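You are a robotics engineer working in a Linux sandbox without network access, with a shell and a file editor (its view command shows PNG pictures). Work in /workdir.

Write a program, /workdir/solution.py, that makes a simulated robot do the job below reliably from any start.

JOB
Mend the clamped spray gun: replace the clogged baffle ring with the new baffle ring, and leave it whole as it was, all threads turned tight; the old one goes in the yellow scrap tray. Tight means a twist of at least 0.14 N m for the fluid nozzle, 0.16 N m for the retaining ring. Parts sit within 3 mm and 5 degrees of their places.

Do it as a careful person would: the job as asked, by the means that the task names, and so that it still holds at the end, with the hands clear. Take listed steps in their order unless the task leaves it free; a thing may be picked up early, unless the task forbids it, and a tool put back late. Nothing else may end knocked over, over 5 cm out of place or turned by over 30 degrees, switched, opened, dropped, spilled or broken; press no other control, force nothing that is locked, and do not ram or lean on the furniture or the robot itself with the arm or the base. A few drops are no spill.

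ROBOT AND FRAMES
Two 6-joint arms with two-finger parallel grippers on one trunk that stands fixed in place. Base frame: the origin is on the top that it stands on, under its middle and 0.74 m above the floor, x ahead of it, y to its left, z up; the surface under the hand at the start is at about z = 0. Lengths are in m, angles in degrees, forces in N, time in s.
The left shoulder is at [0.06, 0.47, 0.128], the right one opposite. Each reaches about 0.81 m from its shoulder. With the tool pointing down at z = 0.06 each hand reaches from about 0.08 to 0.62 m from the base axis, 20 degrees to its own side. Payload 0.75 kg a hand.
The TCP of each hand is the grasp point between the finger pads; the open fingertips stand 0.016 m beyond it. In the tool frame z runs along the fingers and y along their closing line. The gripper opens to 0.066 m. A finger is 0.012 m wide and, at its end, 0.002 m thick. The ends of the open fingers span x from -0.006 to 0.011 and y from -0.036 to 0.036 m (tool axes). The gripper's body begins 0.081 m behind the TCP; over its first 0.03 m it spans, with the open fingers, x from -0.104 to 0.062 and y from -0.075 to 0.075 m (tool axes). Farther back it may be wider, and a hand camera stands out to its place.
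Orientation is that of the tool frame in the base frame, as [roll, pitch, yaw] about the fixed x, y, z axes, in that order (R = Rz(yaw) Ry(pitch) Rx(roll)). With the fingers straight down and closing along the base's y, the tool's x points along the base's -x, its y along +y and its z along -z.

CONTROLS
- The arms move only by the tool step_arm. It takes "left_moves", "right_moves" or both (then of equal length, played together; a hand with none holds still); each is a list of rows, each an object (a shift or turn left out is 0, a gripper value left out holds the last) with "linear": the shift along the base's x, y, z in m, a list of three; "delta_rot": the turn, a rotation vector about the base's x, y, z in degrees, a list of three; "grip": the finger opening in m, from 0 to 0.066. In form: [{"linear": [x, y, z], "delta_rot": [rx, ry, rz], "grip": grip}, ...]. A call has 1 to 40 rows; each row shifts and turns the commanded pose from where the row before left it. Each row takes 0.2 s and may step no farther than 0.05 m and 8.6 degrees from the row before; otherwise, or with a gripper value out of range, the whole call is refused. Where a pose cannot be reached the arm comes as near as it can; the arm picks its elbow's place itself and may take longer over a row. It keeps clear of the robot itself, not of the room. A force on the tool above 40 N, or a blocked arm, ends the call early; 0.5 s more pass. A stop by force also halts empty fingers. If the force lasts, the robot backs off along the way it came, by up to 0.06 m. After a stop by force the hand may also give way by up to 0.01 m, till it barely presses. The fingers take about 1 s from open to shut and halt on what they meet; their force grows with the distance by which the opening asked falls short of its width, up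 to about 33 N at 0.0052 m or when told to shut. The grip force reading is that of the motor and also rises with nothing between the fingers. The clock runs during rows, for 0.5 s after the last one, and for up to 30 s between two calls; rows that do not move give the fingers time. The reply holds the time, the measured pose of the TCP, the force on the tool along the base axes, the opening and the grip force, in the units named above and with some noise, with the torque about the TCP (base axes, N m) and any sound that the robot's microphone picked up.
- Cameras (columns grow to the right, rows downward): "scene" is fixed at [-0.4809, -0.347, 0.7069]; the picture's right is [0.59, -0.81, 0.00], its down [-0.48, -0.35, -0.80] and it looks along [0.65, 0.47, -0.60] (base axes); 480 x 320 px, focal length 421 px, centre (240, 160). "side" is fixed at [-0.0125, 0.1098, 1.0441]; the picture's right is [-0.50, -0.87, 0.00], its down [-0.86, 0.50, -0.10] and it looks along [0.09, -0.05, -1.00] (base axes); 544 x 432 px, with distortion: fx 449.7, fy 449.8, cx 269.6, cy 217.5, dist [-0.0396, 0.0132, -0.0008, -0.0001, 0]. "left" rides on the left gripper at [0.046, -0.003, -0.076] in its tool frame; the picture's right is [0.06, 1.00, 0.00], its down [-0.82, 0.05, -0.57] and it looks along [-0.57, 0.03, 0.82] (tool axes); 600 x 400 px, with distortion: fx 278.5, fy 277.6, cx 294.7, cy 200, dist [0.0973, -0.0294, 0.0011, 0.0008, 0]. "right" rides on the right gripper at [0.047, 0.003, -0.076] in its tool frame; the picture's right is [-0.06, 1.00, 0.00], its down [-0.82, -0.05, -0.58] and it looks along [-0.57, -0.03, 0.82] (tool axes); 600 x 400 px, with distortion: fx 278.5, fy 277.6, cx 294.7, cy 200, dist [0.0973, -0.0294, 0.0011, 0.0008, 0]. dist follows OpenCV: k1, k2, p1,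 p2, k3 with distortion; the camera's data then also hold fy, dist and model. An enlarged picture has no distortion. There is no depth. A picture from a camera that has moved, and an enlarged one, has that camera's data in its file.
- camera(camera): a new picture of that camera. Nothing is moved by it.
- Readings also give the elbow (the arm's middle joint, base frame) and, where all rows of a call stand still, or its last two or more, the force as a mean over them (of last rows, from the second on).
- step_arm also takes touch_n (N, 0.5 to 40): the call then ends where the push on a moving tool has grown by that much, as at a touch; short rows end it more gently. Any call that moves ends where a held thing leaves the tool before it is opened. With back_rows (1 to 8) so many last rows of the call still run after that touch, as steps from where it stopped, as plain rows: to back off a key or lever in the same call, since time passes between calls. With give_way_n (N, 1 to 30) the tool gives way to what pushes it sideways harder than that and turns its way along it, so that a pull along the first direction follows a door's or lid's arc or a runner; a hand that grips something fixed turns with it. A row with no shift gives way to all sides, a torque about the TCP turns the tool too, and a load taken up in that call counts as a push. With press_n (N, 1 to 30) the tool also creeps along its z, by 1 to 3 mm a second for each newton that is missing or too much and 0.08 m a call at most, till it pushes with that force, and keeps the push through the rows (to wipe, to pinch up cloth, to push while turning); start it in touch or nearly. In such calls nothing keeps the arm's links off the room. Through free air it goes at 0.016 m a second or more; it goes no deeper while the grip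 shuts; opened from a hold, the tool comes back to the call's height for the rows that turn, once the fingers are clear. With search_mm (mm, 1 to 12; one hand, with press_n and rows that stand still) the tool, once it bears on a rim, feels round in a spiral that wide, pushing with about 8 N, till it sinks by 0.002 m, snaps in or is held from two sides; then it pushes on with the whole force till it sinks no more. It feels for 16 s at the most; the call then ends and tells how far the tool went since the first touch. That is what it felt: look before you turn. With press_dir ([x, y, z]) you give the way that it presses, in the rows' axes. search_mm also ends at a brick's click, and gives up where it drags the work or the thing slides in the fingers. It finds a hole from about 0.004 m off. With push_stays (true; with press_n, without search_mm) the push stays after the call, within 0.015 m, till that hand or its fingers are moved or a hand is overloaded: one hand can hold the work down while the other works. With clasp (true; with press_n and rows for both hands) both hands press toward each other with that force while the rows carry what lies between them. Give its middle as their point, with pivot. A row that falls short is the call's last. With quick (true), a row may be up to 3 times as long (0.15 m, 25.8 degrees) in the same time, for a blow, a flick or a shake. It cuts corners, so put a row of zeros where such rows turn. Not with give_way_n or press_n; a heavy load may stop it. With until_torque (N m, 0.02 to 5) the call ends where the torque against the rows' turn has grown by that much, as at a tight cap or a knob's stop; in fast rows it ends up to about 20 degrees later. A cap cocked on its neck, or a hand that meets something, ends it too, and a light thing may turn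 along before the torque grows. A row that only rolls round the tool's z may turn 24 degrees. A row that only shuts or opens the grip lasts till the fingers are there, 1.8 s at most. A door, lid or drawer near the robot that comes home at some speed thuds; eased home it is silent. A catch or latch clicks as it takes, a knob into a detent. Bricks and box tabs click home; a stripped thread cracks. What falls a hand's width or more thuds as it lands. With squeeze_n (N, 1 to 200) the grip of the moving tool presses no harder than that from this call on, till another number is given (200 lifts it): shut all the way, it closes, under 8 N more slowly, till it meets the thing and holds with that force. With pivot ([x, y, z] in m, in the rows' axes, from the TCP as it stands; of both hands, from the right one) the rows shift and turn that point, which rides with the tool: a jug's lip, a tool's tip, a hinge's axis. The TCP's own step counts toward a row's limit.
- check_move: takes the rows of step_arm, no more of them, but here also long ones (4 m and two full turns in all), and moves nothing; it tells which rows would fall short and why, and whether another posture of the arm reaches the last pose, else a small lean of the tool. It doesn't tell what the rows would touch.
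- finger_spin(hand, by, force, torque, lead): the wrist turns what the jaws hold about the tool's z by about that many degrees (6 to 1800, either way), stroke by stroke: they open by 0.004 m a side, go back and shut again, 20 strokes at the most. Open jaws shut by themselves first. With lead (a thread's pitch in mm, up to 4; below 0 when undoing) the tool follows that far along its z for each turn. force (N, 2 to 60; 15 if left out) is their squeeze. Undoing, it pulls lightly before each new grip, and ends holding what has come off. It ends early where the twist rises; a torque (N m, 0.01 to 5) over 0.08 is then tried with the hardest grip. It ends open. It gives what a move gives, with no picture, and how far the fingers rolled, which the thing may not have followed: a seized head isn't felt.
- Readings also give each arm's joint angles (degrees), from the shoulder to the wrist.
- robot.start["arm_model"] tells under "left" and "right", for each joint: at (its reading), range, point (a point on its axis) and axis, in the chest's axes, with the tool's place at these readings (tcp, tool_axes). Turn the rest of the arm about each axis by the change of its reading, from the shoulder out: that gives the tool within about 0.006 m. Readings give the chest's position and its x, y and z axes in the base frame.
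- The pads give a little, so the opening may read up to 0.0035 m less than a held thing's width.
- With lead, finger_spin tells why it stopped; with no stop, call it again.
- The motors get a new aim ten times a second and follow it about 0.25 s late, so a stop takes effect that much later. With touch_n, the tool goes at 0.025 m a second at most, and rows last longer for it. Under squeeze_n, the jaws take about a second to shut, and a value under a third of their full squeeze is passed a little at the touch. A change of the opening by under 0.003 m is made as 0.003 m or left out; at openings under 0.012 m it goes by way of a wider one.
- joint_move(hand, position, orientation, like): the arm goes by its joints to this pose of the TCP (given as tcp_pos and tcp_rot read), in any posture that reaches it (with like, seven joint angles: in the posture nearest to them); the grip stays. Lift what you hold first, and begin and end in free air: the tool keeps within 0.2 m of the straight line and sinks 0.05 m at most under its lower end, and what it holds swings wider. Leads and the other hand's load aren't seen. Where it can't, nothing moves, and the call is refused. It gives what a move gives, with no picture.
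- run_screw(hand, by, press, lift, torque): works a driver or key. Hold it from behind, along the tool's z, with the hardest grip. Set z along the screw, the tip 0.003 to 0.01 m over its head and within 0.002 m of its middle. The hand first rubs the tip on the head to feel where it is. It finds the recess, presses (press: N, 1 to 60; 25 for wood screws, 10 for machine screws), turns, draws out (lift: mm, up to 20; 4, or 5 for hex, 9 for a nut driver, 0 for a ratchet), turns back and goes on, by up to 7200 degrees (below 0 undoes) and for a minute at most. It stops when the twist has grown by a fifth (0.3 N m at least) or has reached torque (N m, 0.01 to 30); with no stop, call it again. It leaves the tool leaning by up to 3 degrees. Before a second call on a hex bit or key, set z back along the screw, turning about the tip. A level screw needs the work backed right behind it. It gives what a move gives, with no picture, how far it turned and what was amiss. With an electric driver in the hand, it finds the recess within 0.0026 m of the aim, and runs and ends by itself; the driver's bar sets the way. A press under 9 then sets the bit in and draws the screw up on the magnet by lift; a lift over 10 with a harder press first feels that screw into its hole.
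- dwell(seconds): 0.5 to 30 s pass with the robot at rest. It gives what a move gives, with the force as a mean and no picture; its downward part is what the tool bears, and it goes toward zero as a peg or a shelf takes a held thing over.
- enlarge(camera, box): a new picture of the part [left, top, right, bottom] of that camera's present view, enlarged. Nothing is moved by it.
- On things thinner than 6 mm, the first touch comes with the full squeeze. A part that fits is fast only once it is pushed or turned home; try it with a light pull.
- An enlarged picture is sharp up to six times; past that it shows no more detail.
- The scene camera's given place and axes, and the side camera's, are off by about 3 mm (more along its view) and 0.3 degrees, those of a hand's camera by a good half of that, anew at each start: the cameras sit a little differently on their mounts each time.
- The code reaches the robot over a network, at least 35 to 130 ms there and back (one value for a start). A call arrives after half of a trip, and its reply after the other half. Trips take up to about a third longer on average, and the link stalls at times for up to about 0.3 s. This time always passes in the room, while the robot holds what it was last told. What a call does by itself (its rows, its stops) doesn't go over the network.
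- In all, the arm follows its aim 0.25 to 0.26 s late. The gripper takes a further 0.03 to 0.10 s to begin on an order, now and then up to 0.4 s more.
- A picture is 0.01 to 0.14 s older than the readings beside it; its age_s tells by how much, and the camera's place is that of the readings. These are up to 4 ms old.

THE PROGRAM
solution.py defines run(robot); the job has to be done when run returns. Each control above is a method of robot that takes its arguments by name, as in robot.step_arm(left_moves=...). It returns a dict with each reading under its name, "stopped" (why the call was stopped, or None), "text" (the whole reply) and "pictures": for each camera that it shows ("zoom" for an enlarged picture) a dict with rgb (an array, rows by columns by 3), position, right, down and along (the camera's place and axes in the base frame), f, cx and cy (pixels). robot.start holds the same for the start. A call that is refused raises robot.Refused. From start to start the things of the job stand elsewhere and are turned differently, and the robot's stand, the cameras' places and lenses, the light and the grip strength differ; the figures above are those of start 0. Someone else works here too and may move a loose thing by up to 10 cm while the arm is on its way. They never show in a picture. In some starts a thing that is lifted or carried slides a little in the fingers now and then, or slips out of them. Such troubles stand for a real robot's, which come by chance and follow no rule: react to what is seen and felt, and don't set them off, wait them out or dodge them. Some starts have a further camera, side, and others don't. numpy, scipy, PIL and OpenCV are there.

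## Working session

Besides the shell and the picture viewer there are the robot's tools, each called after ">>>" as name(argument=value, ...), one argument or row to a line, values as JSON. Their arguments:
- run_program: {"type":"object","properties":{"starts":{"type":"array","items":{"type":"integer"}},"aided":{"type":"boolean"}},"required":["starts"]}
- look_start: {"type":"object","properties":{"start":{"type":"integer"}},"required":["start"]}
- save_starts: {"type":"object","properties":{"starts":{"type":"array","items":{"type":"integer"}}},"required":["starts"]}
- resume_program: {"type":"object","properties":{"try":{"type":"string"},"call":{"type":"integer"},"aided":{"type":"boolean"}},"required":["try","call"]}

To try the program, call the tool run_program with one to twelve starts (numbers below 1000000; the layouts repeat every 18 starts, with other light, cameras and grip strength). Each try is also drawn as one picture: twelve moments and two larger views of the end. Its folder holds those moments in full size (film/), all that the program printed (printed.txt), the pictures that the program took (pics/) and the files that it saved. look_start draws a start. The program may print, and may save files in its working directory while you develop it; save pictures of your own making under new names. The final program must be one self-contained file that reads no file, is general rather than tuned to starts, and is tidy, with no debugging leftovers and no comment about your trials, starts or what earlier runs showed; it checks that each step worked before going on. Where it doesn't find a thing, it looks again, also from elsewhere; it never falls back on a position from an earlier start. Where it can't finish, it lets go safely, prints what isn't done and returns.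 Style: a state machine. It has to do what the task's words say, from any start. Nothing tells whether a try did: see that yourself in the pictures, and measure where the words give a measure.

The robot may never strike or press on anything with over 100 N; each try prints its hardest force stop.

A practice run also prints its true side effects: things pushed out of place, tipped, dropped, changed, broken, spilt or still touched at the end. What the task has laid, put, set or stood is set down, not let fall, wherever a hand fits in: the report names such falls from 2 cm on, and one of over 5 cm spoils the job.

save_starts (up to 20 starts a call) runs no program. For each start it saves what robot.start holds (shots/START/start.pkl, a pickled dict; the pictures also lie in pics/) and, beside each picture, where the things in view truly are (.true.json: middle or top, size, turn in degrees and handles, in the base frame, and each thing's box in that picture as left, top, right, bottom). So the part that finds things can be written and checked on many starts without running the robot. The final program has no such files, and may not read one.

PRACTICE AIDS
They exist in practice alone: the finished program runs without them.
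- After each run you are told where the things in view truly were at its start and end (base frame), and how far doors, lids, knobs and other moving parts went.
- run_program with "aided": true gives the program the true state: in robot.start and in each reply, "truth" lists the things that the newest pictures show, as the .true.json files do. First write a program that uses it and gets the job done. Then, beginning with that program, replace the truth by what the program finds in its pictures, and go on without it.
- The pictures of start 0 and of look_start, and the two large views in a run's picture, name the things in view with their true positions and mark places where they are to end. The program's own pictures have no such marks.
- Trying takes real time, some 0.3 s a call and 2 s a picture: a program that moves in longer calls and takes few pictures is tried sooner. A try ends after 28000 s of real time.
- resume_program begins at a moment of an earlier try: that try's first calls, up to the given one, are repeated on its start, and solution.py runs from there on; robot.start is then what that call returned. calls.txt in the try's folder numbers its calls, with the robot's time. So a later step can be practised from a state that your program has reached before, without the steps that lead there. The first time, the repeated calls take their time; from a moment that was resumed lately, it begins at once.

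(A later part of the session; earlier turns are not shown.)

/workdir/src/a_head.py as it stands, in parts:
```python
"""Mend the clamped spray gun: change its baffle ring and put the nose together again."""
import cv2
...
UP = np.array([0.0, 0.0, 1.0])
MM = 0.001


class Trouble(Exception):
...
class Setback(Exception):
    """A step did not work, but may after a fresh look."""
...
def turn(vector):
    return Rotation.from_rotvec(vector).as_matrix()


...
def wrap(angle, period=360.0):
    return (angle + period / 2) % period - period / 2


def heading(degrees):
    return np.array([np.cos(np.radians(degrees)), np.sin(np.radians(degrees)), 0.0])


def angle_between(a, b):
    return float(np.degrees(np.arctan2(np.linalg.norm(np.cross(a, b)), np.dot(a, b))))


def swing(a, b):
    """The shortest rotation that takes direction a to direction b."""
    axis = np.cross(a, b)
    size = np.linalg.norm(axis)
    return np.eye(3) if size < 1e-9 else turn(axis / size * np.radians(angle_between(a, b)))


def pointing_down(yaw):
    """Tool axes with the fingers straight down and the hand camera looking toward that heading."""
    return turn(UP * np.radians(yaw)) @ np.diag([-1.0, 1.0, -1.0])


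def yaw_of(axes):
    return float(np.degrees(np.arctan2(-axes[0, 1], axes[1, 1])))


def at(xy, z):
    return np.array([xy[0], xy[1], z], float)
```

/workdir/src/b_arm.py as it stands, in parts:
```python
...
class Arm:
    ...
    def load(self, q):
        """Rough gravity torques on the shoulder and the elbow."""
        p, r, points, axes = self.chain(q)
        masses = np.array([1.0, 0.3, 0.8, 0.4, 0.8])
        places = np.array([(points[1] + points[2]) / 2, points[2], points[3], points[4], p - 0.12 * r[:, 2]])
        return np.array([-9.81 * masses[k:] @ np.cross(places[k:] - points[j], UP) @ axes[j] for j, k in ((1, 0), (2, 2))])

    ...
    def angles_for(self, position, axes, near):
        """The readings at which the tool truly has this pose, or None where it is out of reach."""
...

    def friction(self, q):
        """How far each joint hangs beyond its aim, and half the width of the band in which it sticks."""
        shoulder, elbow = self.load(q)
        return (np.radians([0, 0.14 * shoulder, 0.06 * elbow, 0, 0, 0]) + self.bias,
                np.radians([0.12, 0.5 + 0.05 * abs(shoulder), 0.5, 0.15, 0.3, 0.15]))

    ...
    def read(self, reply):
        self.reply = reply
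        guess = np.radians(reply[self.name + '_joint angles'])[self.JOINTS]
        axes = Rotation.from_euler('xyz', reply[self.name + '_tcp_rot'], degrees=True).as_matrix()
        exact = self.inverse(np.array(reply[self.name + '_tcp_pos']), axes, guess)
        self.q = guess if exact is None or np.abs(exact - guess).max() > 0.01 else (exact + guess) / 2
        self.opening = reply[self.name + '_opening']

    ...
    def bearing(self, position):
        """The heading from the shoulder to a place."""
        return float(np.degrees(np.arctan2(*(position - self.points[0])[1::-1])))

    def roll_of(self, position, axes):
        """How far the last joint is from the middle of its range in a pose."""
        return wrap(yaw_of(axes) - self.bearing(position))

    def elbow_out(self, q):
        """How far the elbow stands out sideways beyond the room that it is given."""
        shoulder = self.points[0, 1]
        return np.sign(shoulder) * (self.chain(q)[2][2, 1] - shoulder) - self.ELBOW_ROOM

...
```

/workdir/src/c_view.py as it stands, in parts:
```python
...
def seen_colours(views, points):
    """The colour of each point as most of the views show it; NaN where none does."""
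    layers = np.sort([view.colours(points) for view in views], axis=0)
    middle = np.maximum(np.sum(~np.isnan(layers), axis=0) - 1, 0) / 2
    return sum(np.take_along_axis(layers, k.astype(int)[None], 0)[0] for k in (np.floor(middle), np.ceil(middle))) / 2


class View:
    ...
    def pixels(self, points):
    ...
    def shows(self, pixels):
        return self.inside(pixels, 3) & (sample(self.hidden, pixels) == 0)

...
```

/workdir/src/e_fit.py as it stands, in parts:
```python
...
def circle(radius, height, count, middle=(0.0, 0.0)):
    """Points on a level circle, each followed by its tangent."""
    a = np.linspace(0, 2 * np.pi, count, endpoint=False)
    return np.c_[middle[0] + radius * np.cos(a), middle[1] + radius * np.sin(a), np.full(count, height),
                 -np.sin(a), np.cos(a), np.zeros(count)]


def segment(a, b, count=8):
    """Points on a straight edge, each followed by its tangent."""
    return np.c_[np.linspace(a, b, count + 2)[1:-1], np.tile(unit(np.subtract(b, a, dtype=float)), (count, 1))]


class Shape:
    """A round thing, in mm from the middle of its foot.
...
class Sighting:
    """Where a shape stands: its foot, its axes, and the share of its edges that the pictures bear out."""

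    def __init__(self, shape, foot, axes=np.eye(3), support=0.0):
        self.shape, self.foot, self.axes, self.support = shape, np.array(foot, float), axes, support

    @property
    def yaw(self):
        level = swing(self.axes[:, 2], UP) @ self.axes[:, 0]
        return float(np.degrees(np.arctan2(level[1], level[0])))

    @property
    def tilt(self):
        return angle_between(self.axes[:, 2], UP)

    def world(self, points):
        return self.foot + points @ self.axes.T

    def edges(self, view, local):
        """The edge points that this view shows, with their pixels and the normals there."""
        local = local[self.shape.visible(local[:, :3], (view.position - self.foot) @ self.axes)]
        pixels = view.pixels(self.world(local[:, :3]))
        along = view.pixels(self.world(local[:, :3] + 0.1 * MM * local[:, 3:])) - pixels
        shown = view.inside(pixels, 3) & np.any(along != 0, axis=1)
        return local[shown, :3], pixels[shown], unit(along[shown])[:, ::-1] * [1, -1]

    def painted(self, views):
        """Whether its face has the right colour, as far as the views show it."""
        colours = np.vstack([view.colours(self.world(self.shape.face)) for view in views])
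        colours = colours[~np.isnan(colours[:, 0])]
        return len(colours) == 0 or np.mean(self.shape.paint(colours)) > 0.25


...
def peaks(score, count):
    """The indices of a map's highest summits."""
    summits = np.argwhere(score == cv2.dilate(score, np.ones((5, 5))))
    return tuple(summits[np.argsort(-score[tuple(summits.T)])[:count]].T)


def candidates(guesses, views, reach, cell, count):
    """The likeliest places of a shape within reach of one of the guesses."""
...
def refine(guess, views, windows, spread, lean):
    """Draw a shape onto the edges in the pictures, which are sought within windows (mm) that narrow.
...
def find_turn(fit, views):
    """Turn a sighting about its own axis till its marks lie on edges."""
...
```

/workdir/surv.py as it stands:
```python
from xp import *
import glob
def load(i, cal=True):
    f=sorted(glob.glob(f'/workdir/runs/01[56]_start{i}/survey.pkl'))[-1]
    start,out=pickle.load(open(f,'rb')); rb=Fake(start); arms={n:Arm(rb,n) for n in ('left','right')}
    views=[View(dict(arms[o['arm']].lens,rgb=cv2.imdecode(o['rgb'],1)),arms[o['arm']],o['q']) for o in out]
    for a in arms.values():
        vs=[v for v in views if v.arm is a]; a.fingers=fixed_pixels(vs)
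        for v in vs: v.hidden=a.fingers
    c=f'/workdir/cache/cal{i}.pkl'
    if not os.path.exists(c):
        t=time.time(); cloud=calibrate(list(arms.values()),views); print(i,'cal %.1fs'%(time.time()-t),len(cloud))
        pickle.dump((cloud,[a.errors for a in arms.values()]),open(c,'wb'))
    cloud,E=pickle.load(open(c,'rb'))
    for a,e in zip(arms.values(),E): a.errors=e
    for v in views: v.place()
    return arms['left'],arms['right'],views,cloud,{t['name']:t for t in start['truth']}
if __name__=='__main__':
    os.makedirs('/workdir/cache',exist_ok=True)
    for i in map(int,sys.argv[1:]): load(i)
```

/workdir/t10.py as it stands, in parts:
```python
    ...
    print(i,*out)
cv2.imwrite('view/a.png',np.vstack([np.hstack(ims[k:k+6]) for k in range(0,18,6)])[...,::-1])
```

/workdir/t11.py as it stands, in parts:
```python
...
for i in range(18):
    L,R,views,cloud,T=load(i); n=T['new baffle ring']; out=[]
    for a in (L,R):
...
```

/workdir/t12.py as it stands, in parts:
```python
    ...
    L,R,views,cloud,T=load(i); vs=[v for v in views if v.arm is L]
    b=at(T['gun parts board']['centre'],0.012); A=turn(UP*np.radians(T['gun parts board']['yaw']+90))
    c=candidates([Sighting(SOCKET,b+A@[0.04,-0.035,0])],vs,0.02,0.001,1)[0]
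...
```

```bash
cd /workdir; cat > src/f_parts.py <<'E'


# ---------------------------------------------------------------- the things of the job
# Colours are red, green and blue as multiples of those of the wooden top.

def is_black(colour):
    return (colour[..., 0] < 0.65) & (colour[..., 2] > colour[..., 0])


def is_pale(colour):
    return (colour[..., 2] > 0.95) & (colour[..., 2] > 1.17 * colour[..., 0])


def is_yellow(colour):
    return (colour[..., 1] > 0.88 * colour[..., 0]) & (colour[..., 2] < 0.78 * colour[..., 1])


def is_red(colour):
    return colour[..., 1] < 0.8 * colour[..., 0]


def is_wood(colour):
    red, green, blue = np.moveaxis(colour, -1, 0)
    return (np.abs(red - 1.05) < 0.5) & (np.abs(green / red - 0.97) < 0.13) & (np.abs(blue / green - 0.96) < 0.17)


class Part(Shape):
    """A part of the gun's nose, in mm.

    `seat` is the height of its foot over that of the gun head. The fingers take it where it is `width` wide, with
    their ends `tip` over its foot. A threaded part has a `pitch`, comes to rest `thread` over its seat when it is
    put on, and is `tight` at that twist (N m).
    """

    def __init__(self, *shape, seat, width, tip, pitch=0.0, thread=0.0, tight=0.0):
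        super().__init__(*shape)
        self.seat, self.width, self.tip, self.pitch, self.thread = np.array([seat, width, tip, pitch, thread]) * MM
        self.tight = tight
        self.opening = self.width + 17 * MM


HOLES = [circle(1.35, 10, 12, 12.7 * heading(45 * k)) for k in range(8)]
HORNS = [segment(np.multiply(a, [side, 1, 1]), np.multiply(b, [side, 1, 1])) for side in (-1, 1) for a, b in (
    ((6.2, -3.7, 21), (6.2, 3.7, 21)), ((6.2, -3.7, 21), (10, -3.7, 30.5)), ((6.2, 3.7, 21), (10, 3.7, 30.5)),
    ((11, -3.7, 31), (11, 3.7, 31)))]

RETAINER = Part('retaining ring', [(14.6, 24), (21.4, 24)], [(14.6, 21.4, 0, 24)], (18, 24), is_black,
                seat=4, width=41.4, tip=3.5, pitch=1.5, thread=3.8, tight=0.16)
CAP = Part('air cap', [(12.5, 21), (2.3, 21), (14.1, 17.3), (16.2, 3.8)],
           [(0, 12.5, 0, 21), (0, 14.1, 0, 17.3), (0, 16.2, 0, 3.8), (12, 12, 21, 31)], (4.5, 21), is_yellow, HORNS, 180,
           seat=20, width=26.8, tip=6.5)
NOZZLE = Part('fluid nozzle', [(10.15, 25.2), (7.0, 25.2), (1.4, 35.2)],
              [(0, 4.3, 0, 15), (0, 10.15, 15, 25.2), (0, 5.5, 25, 28), (0, 3.8, 28, 31), (0, 1.4, 31, 35.2)],
              (8.6, 25.2), is_pale, seat=5, width=18.7, tip=17.3, pitch=1.0, thread=2.2, tight=0.14)
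NEW_BAFFLE = Part('new baffle ring', [(16, 10), (7.05, 9.3), (16, 0.3)], [(7.05, 16, 0, 10)], (9.5, 10), is_pale, HOLES, 45,
                  seat=10, width=30.8, tip=3.3)
OLD_BAFFLE = Part('clogged baffle ring', [(16, 10), (7.05, 9.3)], [(7.05, 16, 0, 10)], (14.5, 10), is_red, HOLES, 45,
                  seat=10, width=30.8, tip=3.3)
HEAD = Shape('gun head', [(16.3, 10), (4.7, 13.6), (5.3, 15)], [(0, 16.3, 0, 10), (5.4, 6.4, 10, 15)], (11, 10), is_pale)
HEAD_HEIGHT = 0.12

# The parts board is known by its socket for the nozzle, and measured from the foot of that.
BOARD_LOW, BOARD_HIGH, BOARD_TOP, PEG = np.array([-125, -40]), np.array([45, 110]), 12 * MM, (-80, 70)
CORNERS = [at(BOARD_LOW, 0), at((BOARD_LOW[0], BOARD_HIGH[1]), 0), at(BOARD_HIGH, 0), at((BOARD_HIGH[0], BOARD_LOW[1]), 0)]
SOCKET = Shape('parts board', [(7.65, 16.3), (4.6, 15.5), (7.65, 0.1)], [(4.6, 7.65, 0, 16.3)], (6.5, 16.3), is_black,
               [segment(CORNERS[k - 1], CORNERS[k], 32) for k in range(4)] + [circle(5.3, 6.5, 16, PEG)])
TRAY_FLOOR, TRAY_RIM = 4 * MM, 30 * MM
E
cat >> src/e_fit.py <<'E'


def best_fit(guesses, views, reach, spread, lean, least):
    """The best sighting near these guesses, or None if the pictures bear out less than that share of its edges."""
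    pixel = min(np.linalg.norm(view.position - guesses[0].foot) / view.focal[0] for view in views)
    cell = float(np.clip(2 * pixel, 0.5 * MM, 1.2 * MM))
    windows = np.array([2.4, 1.6, 1.0, 0.6, 0.4, 0.4]) * cell / MM
    if len(guesses) > 1:
        windows = np.r_[2.0, 2.0, windows]
    fits = [refine(c, views, windows, spread, lean) for c in candidates(guesses, views, reach, cell, 3 + len(guesses) // 4)]
    fits = [fit for fit in fits if fit.support >= least and fit.painted(views)]
    if not fits:
        return None
    fit = max(fits, key=lambda s: s.support)
    return find_turn(fit, views) if len(fit.shape.marks) else fit
E
cat > src/g_bench.py <<'E'


# ---------------------------------------------------------------- the bench

CELL = 2 * MM
TOP = np.stack(np.meshgrid(np.arange(-0.06, 0.40, CELL), np.arange(-0.42, 0.42, CELL), [0.0], indexing='ij'), -1)[:, :, 0]

# Boxes round one half of a hand (tool axes): a finger's end, the rest of that finger, and the gripper's body.
HAND_LOW = np.array([[-0.007, 0.0, 0.0], [-0.014, 0.0, -0.08], [-0.104, -0.1, -0.2]])
HAND_HIGH = np.array([[0.008, 0.004, 0.016], [0.018, 0.016, 0.0], [0.066, 0.075, -0.072]])


def nearest_views(views, point, count=6):
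    shown = [view for view in views if view.shows(view.pixels(point[None]))[0]]
    return sorted(shown, key=lambda view: np.linalg.norm(view.position - point))[:count]


def column(foot, radius, height, margin):
    """Obstacle points on the wall of an upright cylinder, each with the margin to keep from it."""
    points = np.vstack([circle(radius, z, 8 + int(500 * radius))[:, :3] for z in np.linspace(0, height, 2 + int(height / 0.015))])
    return np.c_[foot + points, np.full(len(points), margin)]


def find_tray(views):
    """The middle of the yellow tray's floor, or None."""
    yellow = is_yellow(seen_colours(views, TOP + TRAY_RIM / 2 * UP)).astype(np.uint8)
    patches = cv2.findContours(cv2.morphologyEx(yellow, cv2.MORPH_OPEN, np.ones((2, 2))), cv2.RETR_EXTERNAL, cv2.CHAIN_APPROX_SIMPLE)[0]
    if not patches:
        return None
    middle, size, _ = cv2.minAreaRect(max(patches, key=lambda patch: cv2.contourArea(cv2.convexHull(patch))))
    return TOP[0, 0] + at(np.array(middle[::-1]) * CELL, TRAY_FLOOR) if 0.09 < min(size) * CELL < 0.17 else None


class Bench:
    """What is known of the things on the top. `places` holds the last sighting of each part that lies on it."""

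    def __init__(self, left_views, cloud):
        ring = best_fit([Sighting(RETAINER, [0.17, 0.0, HEAD_HEIGHT + RETAINER.seat])], left_views, 0.13, 0.005, 1, 0.25)
        self.board = best_fit([Sighting(SOCKET, [0.13, 0.24, BOARD_TOP])], left_views, 0.17, 0.001, 0.3, 0.3)
        if ring is None or self.board is None:
            raise Setback('the %s was not found' % ('spray gun' if ring is None else 'parts board'))
        self.nose_samples = [ring.foot - RETAINER.seat * UP]
        self.places = {}
        self.colours = seen_colours(left_views, TOP + self.level(TOP)[..., None] * UP)
        tall = cloud[(cloud[:, 2] > 0.035) & (cloud[:, 2] < 0.4) & (self.off_board(cloud) > 0.025)]
        company = np.sum(np.linalg.norm(tall[:, None] - tall, axis=-1) < 0.025, axis=1)
        self.tall = tall[company > 4]

    @property
    def nose(self):
        """The foot of the gun head."""
        return np.median(self.nose_samples, axis=0)

    def on_gun(self, sighting):
        return np.hypot(*(sighting.foot - self.nose)[:2]) < 6 * MM and sighting.foot[2] > self.nose[2] - 5 * MM

    def off_board(self, points):
        """How far outside the board's outline these points are; below zero within it."""
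        local = ((points - self.board.foot) * [1, 1, 0] @ self.board.axes)[..., :2]
        return np.maximum(BOARD_LOW * MM - local, local - BOARD_HIGH * MM).max(-1)

    def level(self, points):
        return np.where(self.off_board(points) < 0, BOARD_TOP, 0.0)

    def obstacles(self, part, near):
        """Points that a hand which works on this part has to keep off, each with its margin."""
        things = [column(np.zeros(3), 0.02, 0.45, 0.012), column(np.zeros(3), 0.055, 0.06, 0.005),
                  column(self.board.world(at(PEG, 0) * MM), 5.3 * MM, 6.5 * MM, 1 * MM)]
        things += [column(at((0.06, side * 0.47), 0), 0.11, 0.1, 0.005) for side in (-1, 1)]
        things += [column(s.middle - s.shape.height / 2 * UP, s.shape.radius, s.shape.height, 2 * MM)
                   for other, s in self.places.items() if other is not part]
        if np.linalg.norm((near - self.board.foot)[:2]) > 6 * MM:
            things.append(column(self.board.foot, SOCKET.radius, SOCKET.height, 1 * MM))
        tall = self.tall
        if np.linalg.norm((near - self.nose)[:2]) > 0.01:
            things.append(column(self.nose * [1, 1, 0], RETAINER.radius, HEAD_HEIGHT + 0.055, 0.01))
        else:
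            tall = tall[np.linalg.norm((tall - self.nose)[:, :2], axis=1) > 0.05]
        points = np.vstack(things + [np.c_[tall, np.full(len(tall), 0.01)]])
        return points[np.linalg.norm(points[:, :3] - near, axis=1) < 0.3]

    def clearance(self, obstacles, position, axes, opening):
        """How much room a hand in this pose has beyond the margins."""
        low, high = (box + np.outer([1, 1, 0], [0, opening / 2, 0]) for box in (HAND_LOW, HAND_HIGH))
        local = (obstacles[:, :3] - position) @ axes
        local[:, 1] = np.abs(local[:, 1])
        gaps = np.maximum(low - local[:, None], local[:, None] - high)
        room = np.linalg.norm(np.maximum(gaps, 0), axis=-1) + np.minimum(gaps.max(-1), 0) - obstacles[:, 3:]
        ends = position + np.array([[x[k, 0], side * high[k, 1], high[k, 2]] for k in range(3) for x in (low, high) for side in (-1, 1)]) @ axes.T
        over = ends[:, 2] - np.where(self.off_board(ends) < 3 * MM, BOARD_TOP, 0.0)
        return min(room.min(initial=1.0), 5 * over[:4].min() - 3 * MM, over[4:].min() - 3 * MM)

    def rate(self, arm, obstacles, position, axes, opening):
        """How good a pose is to work in: up to 1 with ample room, below 0 where the hand or the elbow may touch."""
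        if abs(arm.roll_of(position, axes)) > 150:
            return -np.inf
        q = arm.angles_for(position, axes, arm.rough_angles(position, axes))
        if q is None:
            return -np.inf
        room = min(self.clearance(obstacles, position, axes, opening), 0.012)
        return room / 0.012 - max(arm.elbow_out(q), 0) / 0.005 - abs(arm.roll_of(position, axes)) / 1000

    def grasp(self, arm, sighting, shun=()):
        """The best pose in which to take a part, and its rating. The hand leans about its closing line if need be."""
        part, obstacles, options = sighting.shape, self.obstacles(sighting.shape, sighting.foot), []
        upright = swing(UP, sighting.axes[:, 2])
        for lean in (0, -10, 10, -20, 20, -30, 30, -40, 40):
            if options and max(rating for rating, _, _ in options) > 1 - abs(lean) / 40:
                break
            tip = sighting.world((part.tip + max(0.0, 0.007 * np.sin(np.radians(abs(lean))) - 2 * MM)) * UP)
            for yaw in range(0, 360, 10):
                axes = upright @ pointing_down(yaw) @ turn([0, np.radians(lean), 0])
                position = tip - FINGERTIP * axes[:, 2]
                rating = self.rate(arm, obstacles, position, axes, part.opening) - abs(lean) / 40
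                options.append((rating - sum(abs(wrap(yaw - bad, 180)) < 25 for bad in shun), position, axes))
        return max(options, key=lambda option: option[0])

    def resting(self, shape, place, most_tilt):
        """The ways in which a shape may lie about that place."""
        guesses = [Sighting(shape, at(place, self.level(place)))]
        for tilt in np.radians(np.arange(20, most_tilt + 1, 20)):
            for azimuth in np.linspace(0, 360, int(18 * np.sin(tilt)) + 1, endpoint=False):
                axes = swing(UP, np.cos(tilt) * UP + np.sin(tilt) * heading(azimuth))
                middle = self.level(place + shape.radius * heading(azimuth)) + shape.radius * np.sin(tilt) + shape.height / 2 * abs(np.cos(tilt))
                guesses.append(Sighting(shape, at(place, middle) - shape.height / 2 * axes[:, 2], axes))
        return guesses

    def find(self, part, views):
        """Look for a part on the top: first for patches of its colour and size, then for its edges."""
        paint = part.paint(seen_colours(views, TOP + (self.level(TOP)[..., None] + part.height / 2) * UP)).astype(np.float32)
        patches = np.subtract(*(cv2.GaussianBlur(paint, (0, 0), share * part.radius / CELL) for share in (0.6, 1.6)))
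        fits = []
        for place in TOP[peaks(patches, 4)]:
            near = nearest_views(views, place)
            if near:
                fits.append(best_fit(self.resting(part, place, 40), near, 0.014, 0.008, 15, 0.45))
        return max(filter(None, fits), key=lambda s: s.support, default=None)

    def free_spot(self, arm, part, shun=()):
        """A bare, level place where the hand has room to set a part down, on the board if there is one."""
        bare = is_wood(self.colours) & (np.abs(self.off_board(TOP)) > 2 * MM)
        room = cv2.distanceTransform(np.pad(bare, 1).astype(np.uint8), cv2.DIST_L2, 5)[1:-1, 1:-1] * CELL
        spots = TOP[::4, ::4][room[::4, ::4] > part.radius + 6 * MM]
        taken = [(s.middle, s.shape.radius) for other, s in self.places.items() if other is not part] + [(s, 0.0) for s in shun]
        for place, radius in taken + [(self.board.foot, NOZZLE.radius), (self.board.world(at(PEG, 0) * MM), 0.0)]:
            spots = spots[np.linalg.norm((spots - place)[:, :2], axis=1) > part.radius + radius + 0.022]
        spots = spots[np.linalg.norm((spots - arm.points[0])[:, :2], axis=1) > 0.215]
        spots = spots + self.level(spots)[:, None] * UP
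        for spot in spots[np.argsort(np.linalg.norm(spots - self.board.world(at((-40, 0), 0) * MM), axis=1) - 2 * spots[:, 2])]:
            obstacles, position = self.obstacles(part, spot), spot + (part.tip + FINGERTIP) * UP
            if sum(self.rate(arm, obstacles, position, pointing_down(yaw), part.opening) > 0.7 for yaw in range(0, 360, 30)) >= 3:
                return spot
        raise Setback('there is no free place for the ' + part.name)
E
python3 - <<'E'
p='/workdir/src/e_fit.py'; s=open(p).read()
s=s.replace('''    def world(self, points):''','''    @property
    def middle(self):
        return self.world(self.shape.height / 2 * UP)

    def world(self, points):''')
open(p,'w').write(s)
p='/workdir/src/a_head.py'; s=open(p).read()
s=s.replace("MM = 0.001\n","MM = 0.001\nFINGERTIP = 0.016       # how far the fingers' ends stand beyond the TCP\n")
open(p,'w').write(s)
p='/workdir/src/b_arm.py'; s=open(p).read()
s=s.replace('''    def friction(self, q):''','''    def rough_angles(self, position, axes):
        """Angles from which to seek those of a pose in which the fingers point more or less downward."""
        ahead = self.bearing(position)
        return self.q_home + np.radians([wrap(ahead - self.bearing(self.home[0])), 0, 0, 0, 0, 0]) * np.sign(self.axes[0, 2]) + np.radians(
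            [0, 0, 0, 0, 0, self.roll_of(position, axes) - self.roll_of(*self.home)]) * np.sign(self.axes[5, 2])

    def friction(self, q):''')
open(p,'w').write(s)
E
cat > t13.py <<'E'
from surv import *
ims=[]
for i in range(18):
    L,R,views,cloud,T=load(i); t=time.time()
    V={a:[v for v in views if v.arm is a] for a in (L,R)}
    for a in (L,R): a.top_colour=np.nanmedian(seen_colours(V[a],TOP[::3,::3]),axis=(0,1))
    try: B=Bench(V[L],cloud)
    except Setback as e: print(i,e); continue
    t1=time.time()-t; n=B.find(NEW_BAFFLE,V[L]); t2=time.time()-t
    tray=find_tray(V[R])
    print(i,'top',L.top_colour.round(),R.top_colour.round(),'nose',(B.nose-T['air cap']['centre'])[:2]*1000,'board sup %.2f dyaw %.1f'%(B.board.support,wrap(B.board.yaw-T['gun parts board']['yaw']-90)),'tray',None if tray is None else (tray-T['scrap']['top'])*1000)
    if n is None: print('   no ring'); continue
    B.places[NEW_BAFFLE]=n
    spots=[]
    for part in (RETAINER,CAP):
        s=B.free_spot(L,part); B.places[part]=Sighting(part,s); spots.append(s)
    B.places[NOZZLE]=Sighting(NOZZLE,B.board.foot+0.001*UP); t3=time.time()-t
    r,p,A=B.grasp(L,n)
    print('    ring',(n.middle-T['new baffle ring']['centre'])*1000,'tilt %.0f/%d sup %.2f'%(n.tilt,T['new baffle ring']['tilt'],n.support),'grasp %.2f yaw %.0f rel %.0f abs %.0f'%(r,yaw_of(A),angle_between(-A[:,2],n.axes[:,2]),angle_between(-A[:,2],UP)),'others',[round(B.grasp(L,B.places[k])[0],2) for k in (RETAINER,CAP,NOZZLE)],'t %.1f %.1f %.1f %.1f'%(t1,t2,t3,time.time()-t))
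    m=np.clip(np.nan_to_num(B.colours)*[150,130,105],0,255).astype(np.uint8); m[is_wood(B.colours),1]+=25
    px=lambda P:(int((P[1]-TOP[0,0,1])/CELL),int((P[0]-TOP[0,0,0])/CELL))
    m=m.copy()
    for s,part in zip(spots,(RETAINER,CAP)): cv2.circle(m,px(s),int(part.radius/CELL),(255,0,0),1)
    for P in B.tall: cv2.circle(m,px(P),0,(0,0,255),1)
    for side in (-1,1): cv2.circle(m,px(p+A@[0,side*0.024,0.016]),2,(255,0,255),-1)
    cv2.polylines(m,[np.array([px(B.board.world(c*MM)) for c in CORNERS])],True,(255,255,255))
    ims.append(cv2.resize(m[::-1,::-1][:,:280],None,fx=1.1,fy=1.1))
ims+=[ims[0]*0]*(18-len(ims))
cv2.imwrite('view/a.png',np.vstack([np.hstack(ims[k:k+6]) for k in range(0,18,6)])[...,::-1])
E
python3 t13.py
```

```text
0 top [138. 123.  98.] [160. 144. 111.] nose [-7.63 -0.95] board sup 0.67 dyaw 0.9 tray [-4.69  3.15  0.  ]
   no ring
1 top [187. 162. 126.] [207. 180. 144.] nose [ 4.94 -0.94] board sup 0.63 dyaw 0.9 tray [9.13 6.52 0.  ]
    ring [ 3.52 -0.74  0.29] tilt 4/0 sup 0.89 grasp 0.37 yaw -90 rel 0 abs 4 others [0.96, 0.99, 0.94] t 3.8 6.8 7.3 7.8
2 top [144. 133. 114.] [164. 150. 126.] nose [ 7.14 -3.45] board sup 0.56 dyaw 0.9 tray [ 9.02 -3.54  0.  ]
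   no ring
3 top [145. 123.  97.] [173. 152. 121.] nose [-6.16  2.15] board sup 0.70 dyaw -0.8 tray [-4.68  4.83  0.  ]
    ring [-4.67  2.2   0.73] tilt 2/0 sup 0.90 grasp 0.85 yaw 140 rel 0 abs 2 others [0.95, 0.95, np.float64(0.68)] t 3.8 6.7 7.5 7.9
4 top [166. 146. 124.] [194. 170. 137.] nose [4.04 0.14] board sup 0.57 dyaw -0.2 tray [3.69 5.04 0.  ]
   no ring
5 top [157. 143. 127.] [157. 142. 118.] nose [-0.08  2.41] board sup 0.60 dyaw 0.9 tray [4.62 3.27 0.  ]
   no ring
6 top [159. 140. 115.] [163. 142. 114.] nose [-1.16 -4.5 ] board sup 0.58 dyaw 0.0 tray [-1.21 -0.87  0.  ]
   no ring
7 top [184. 162. 135.] [190. 171. 141.] nose [-5.8   2.02] board sup 0.62 dyaw 1.2 tray [0.41 1.9  0.  ]
    ring [-10.53  -0.81   0.54] tilt 2/0 sup 0.88 grasp 0.31 yaw -80 rel 10 abs 12 others [0.95, 1.0, np.float64(0.71)] t 4.1 6.3 6.5 7.1
8 top [143. 126.  99.] [144. 128.  94.] nose [-2.88  1.21] board sup 0.64 dyaw -0.8 tray [-3.32 -0.21  0.  ]
    ring [-3.3   1.78  0.02] tilt 2/0 sup 0.76 grasp 0.29 yaw -0 rel 0 abs 2 others [0.98, 1.0, np.float64(0.64)] t 3.7 6.6 6.8 7.4
9 top [178. 154. 125.] [179. 154. 123.] nose [ 3.79 -1.38] board sup 0.58 dyaw 0.1 tray [ 5.28 -4.92  0.  ]
    ring [ 1.77 -1.35  0.44] tilt 3/0 sup 0.88 grasp 0.76 yaw -10 rel 0 abs 3 others [0.95, 1.0, 0.94] t 4.1 6.4 6.6 6.7
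10 top [158. 138. 108.] [177. 147. 112.] nose [-1.59 -3.47] board sup 0.62 dyaw -0.1 tray [-6.35  1.44  0.  ]
   no ring
11 top [168. 144. 116.] [176. 154. 126.] nose [-5.04 -0.06] board sup 0.71 dyaw 0.1 tray [-4.4 -4.2  0. ]
    ring [-5.9  -1.    0.52] tilt 30/31 sup 0.82 grasp -0.01 yaw -77 rel 40 abs 17 others [0.97, 1.0, np.float64(0.82)] t 4.0 6.6 6.8 7.6
12 top [158. 136. 110.] [163. 141. 114.] nose [ 0.73 -3.96] board sup 0.55 dyaw 0.0 tray [-1.68  2.31  0.  ]
   no ring
13 top [180. 150. 112.] [184. 156. 118.] nose [ 0.78 -0.86] board sup 0.58 dyaw 0.1 tray [-0. -2.  0.]
    ring [-0.52 -1.52 -0.34] tilt 37/38 sup 0.81 grasp 0.91 yaw 171 rel 0 abs 37 others [0.95, 1.0, np.float64(0.94)] t 4.1 6.9 7.1 7.3
14 top [178. 153. 121.] [188. 174. 143.] nose [ 0.51 -0.02] board sup 0.61 dyaw 0.2 tray [2.61 0.75 0.  ]
   no ring
15 top [126. 110.  90.] [154. 132. 103.] nose [-1.91 -0.13] board sup 0.51 dyaw 0.9 tray [0.63 2.26 0.  ]
    ring [-2.6   0.76 -0.98] tilt 39/41 sup 0.78 grasp -0.05 yaw -34 rel 40 abs 18 others [0.92, 0.96, np.float64(0.79)] t 4.0 6.3 6.5 7.0
16 top [166. 138. 102.] [158. 134.  98.] nose [1.07 0.59] board sup 0.69 dyaw 0.1 tray [ 0.46 -0.93  0.  ]
    ring [-0.03  1.11 -0.28] tilt 3/0 sup 0.92 grasp 0.86 yaw -70 rel 0 abs 3 others [0.97, 0.96, 0.95] t 3.1 5.4 7.0 7.2
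17 top [155. 136. 109.] [168. 150. 124.] nose [ 2.61 -2.12] board sup 0.55 dyaw -0.0 tray [ 1.92 -1.56  0.  ]
    ring [ 2.71 -0.75  0.5 ] tilt 2/0 sup 0.79 grasp 0.25 yaw -140 rel 10 abs 9 others [0.94, 0.98, np.float64(0.95)] t 3.1 5.3 5.5 5.9
```

```bash
cd /workdir; cat > t14.py <<'E'
from surv import *
for i in (0,2,4,5,6,10,12,14):
    L,R,views,cloud,T=load(i)
    V=[v for v in views if v.arm is L]; L.top_colour=np.nanmedian(seen_colours(V,TOP[::3,::3]),axis=(0,1))
    B=Bench(V,cloud); part=NEW_BAFFLE
    C=seen_colours(V, TOP + (B.level(TOP)[..., None] + part.height / 2) * UP); paint=part.paint(C).astype(np.float32)
    patches = np.subtract(*(cv2.GaussianBlur(paint, (0, 0), share * part.radius / CELL) for share in (0.6, 1.6)))
    pk=peaks(patches,8); print(i,T['new baffle ring']['centre'],[(tuple((p[:2]*1000).round()),round(float(s),2)) for p,s in zip(TOP[pk],patches[pk])].__repr__().replace('np.float64',''))
E
python3 t14.py
```

```text
0 [0.111, 0.226, 0.017] [(((136.0), (88.0)), 0.53), (((136.0), (-84.0)), 0.5), (((-60.0), (-96.0)), 0.49), (((210.0), (-82.0)), 0.46), (((398.0), (-238.0)), 0.44), (((102.0), (224.0)), 0.43), (((274.0), (-30.0)), 0.42), (((280.0), (2.0)), 0.42)]
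2 [0.108, 0.241, 0.017] [(((150.0), (-86.0)), 0.53), (((188.0), (90.0)), 0.52), (((-60.0), (354.0)), 0.52), (((-60.0), (32.0)), 0.51), (((-60.0), (384.0)), 0.5), (((-60.0), (-388.0)), 0.47), (((42.0), (-22.0)), 0.47), (((-60.0), (138.0)), 0.47)]
4 [0.226, 0.227, 0.017] [(((-60.0), (36.0)), 0.54), (((36.0), (-14.0)), 0.53), (((146.0), (-86.0)), 0.51), (((-60.0), (-152.0)), 0.49), (((222.0), (-80.0)), 0.48), (((218.0), (88.0)), 0.48), (((-60.0), (-386.0)), 0.48), (((194.0), (92.0)), 0.47)]
5 [0.09, 0.278, 0.017] [(((142.0), (-80.0)), 0.53), (((-60.0), (-336.0)), 0.51), (((172.0), (96.0)), 0.5), (((-60.0), (34.0)), 0.5), (((220.0), (-76.0)), 0.49), (((-60.0), (-238.0)), 0.48), (((28.0), (12.0)), 0.47), (((302.0), (-182.0)), 0.47)]
6 [0.066, 0.175, 0.017] [(((30.0), (-8.0)), 0.53), (((212.0), (-84.0)), 0.48), (((182.0), (88.0)), 0.46), (((398.0), (-208.0)), 0.46), (((60.0), (170.0)), 0.45), (((212.0), (82.0)), 0.45), (((138.0), (-90.0)), 0.45), (((398.0), (-240.0)), 0.44)]
10 [0.159, 0.204, 0.017] [(((28.0), (-2.0)), 0.55), (((214.0), (-84.0)), 0.51), (((140.0), (-88.0)), 0.5), (((216.0), (82.0)), 0.47), (((326.0), (-156.0)), 0.47), (((182.0), (90.0)), 0.46), (((322.0), (-100.0)), 0.43), (((-60.0), (378.0)), 0.43)]
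12 [0.084, 0.194, 0.017] [(((-60.0), (140.0)), 0.56), (((142.0), (-88.0)), 0.54), (((-60.0), (376.0)), 0.53), (((-60.0), (36.0)), 0.53), (((32.0), (6.0)), 0.52), (((218.0), (86.0)), 0.52), (((216.0), (-82.0)), 0.48), (((176.0), (90.0)), 0.48)]
14 [0.159, 0.184, 0.017] [(((140.0), (-82.0)), 0.53), (((-60.0), (380.0)), 0.52), (((-60.0), (30.0)), 0.5), (((28.0), (14.0)), 0.49), (((216.0), (-84.0)), 0.44), (((-60.0), (-146.0)), 0.43), (((266.0), (-132.0)), 0.42), (((398.0), (-312.0)), 0.41)]
```

```bash
cd /workdir; python3 - <<'E'
p='/workdir/src/g_bench.py'; s=open(p).read()
a=s.index("        patches = np.subtract"); b=s.index("        fits = []\n        for place")
s=s[:a]+'''        size = int(part.radius / CELL)
        paint = cv2.GaussianBlur(paint, (0, 0), 0.5 * size)
        around = cv2.circle(np.zeros((4 * size + 5,) * 2, np.uint8), (2 * size + 2,) * 2, 2 * size + 2, 1)
        patches = paint - cv2.dilate(paint, around)
'''+s[b:]
open(p,'w').write(s)
p='/workdir/src/f_parts.py'; s=open(p).read()
s=s.replace('''def is_yellow''','''def is_white(colour):
    return is_pale(colour) & (colour[..., 1] > 1.1)


def is_yellow''').replace("(9.5, 10), is_pale, HOLES","(9.5, 10), is_white, HOLES")
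open(p,'w').write(s)
E
python3 t13.py | grep -v top
```

```text
    ring [-8.45 -1.27  0.24] tilt 1/0 sup 0.90 grasp 0.99 yaw -70 rel 0 abs 1 others [0.95, 0.95, 1.0] t 3.3 5.0 7.3 7.5
    ring [ 3.52 -0.74  0.29] tilt 4/0 sup 0.89 grasp 0.37 yaw -90 rel 0 abs 4 others [0.96, 0.99, 0.94] t 3.2 5.4 5.9 6.2
    ring [ 7.23 -3.68  0.77] tilt 6/0 sup 0.87 grasp 1.00 yaw -80 rel 0 abs 6 others [1.0, 0.96, 1.0] t 3.7 6.0 7.3 7.5
    ring [-4.67  2.2   0.73] tilt 2/0 sup 0.90 grasp 0.85 yaw 140 rel 0 abs 2 others [0.95, 0.95, np.float64(0.68)] t 3.9 6.1 6.9 7.3
    ring [4.47 0.03 0.61] tilt 4/0 sup 0.84 grasp 0.88 yaw 180 rel 0 abs 4 others [0.93, 0.99, 0.87] t 4.2 6.1 6.3 6.6
    ring [-1.87  1.    0.3 ] tilt 3/0 sup 0.88 grasp 0.60 yaw 10 rel 0 abs 3 others [0.94, 0.95, np.float64(0.68)] t 3.9 5.7 5.9 6.4
    ring [-0.79 -4.47  0.73] tilt 2/0 sup 0.83 grasp 0.99 yaw -100 rel 0 abs 2 others [0.97, 0.88, 0.95] t 4.0 6.3 7.4 7.6
    ring [-10.51  -0.78   0.52] tilt 2/0 sup 0.88 grasp 0.25 yaw -80 rel 10 abs 12 others [0.95, 1.0, np.float64(0.71)] t 3.9 6.0 6.1 6.8
    ring [-3.32  1.8  -0.02] tilt 2/0 sup 0.76 grasp 0.29 yaw -0 rel 0 abs 2 others [0.98, 1.0, np.float64(0.64)] t 4.0 5.9 6.1 6.6
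    ring [ 1.77 -1.33  0.46] tilt 3/0 sup 0.88 grasp 0.70 yaw -20 rel 0 abs 3 others [0.95, 1.0, 0.94] t 3.8 6.0 6.2 6.5
    ring [ 1.04 -2.53  0.35] tilt 5/0 sup 0.82 grasp 0.35 yaw -10 rel 0 abs 5 others [np.float64(0.72), 0.93, np.float64(1.0)] t 4.1 6.3 6.5 7.0
    ring [-5.89 -1.01  0.55] tilt 30/31 sup 0.82 grasp -0.01 yaw -77 rel 40 abs 17 others [0.97, 1.0, np.float64(0.82)] t 3.1 4.9 5.1 5.6
    ring [ 3.18 -2.44  0.9 ] tilt 4/0 sup 0.78 grasp 0.02 yaw -20 rel 0 abs 4 others [0.97, 0.93, np.float64(0.78)] t 2.9 4.8 4.9 5.4
    ring [-0.48 -1.52 -0.28] tilt 37/38 sup 0.81 grasp 0.91 yaw 171 rel 0 abs 37 others [0.95, 1.0, np.float64(0.94)] t 2.9 4.5 4.7 4.8
    ring [ 0.83 -0.22  0.48] tilt 4/0 sup 0.89 grasp -0.13 yaw -80 rel 0 abs 4 others [np.float64(0.68), 0.92, np.float64(0.89)] t 3.0 4.4 4.6 5.2
    ring [-2.62  0.71 -0.93] tilt 39/41 sup 0.77 grasp -0.05 yaw -34 rel 40 abs 19 others [0.92, 0.96, np.float64(0.79)] t 2.9 4.2 4.3 4.8
    ring [-0.03  1.11 -0.3 ] tilt 3/0 sup 0.92 grasp 0.84 yaw -70 rel 0 abs 3 others [0.97, 0.96, 0.95] t 2.8 4.0 5.5 5.7
    ring [ 2.76 -0.93  0.76] tilt 2/0 sup 0.77 grasp 0.32 yaw -70 rel 10 abs 11 others [0.94, 0.98, np.float64(0.95)] t 2.8 4.5 4.6 4.9
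```

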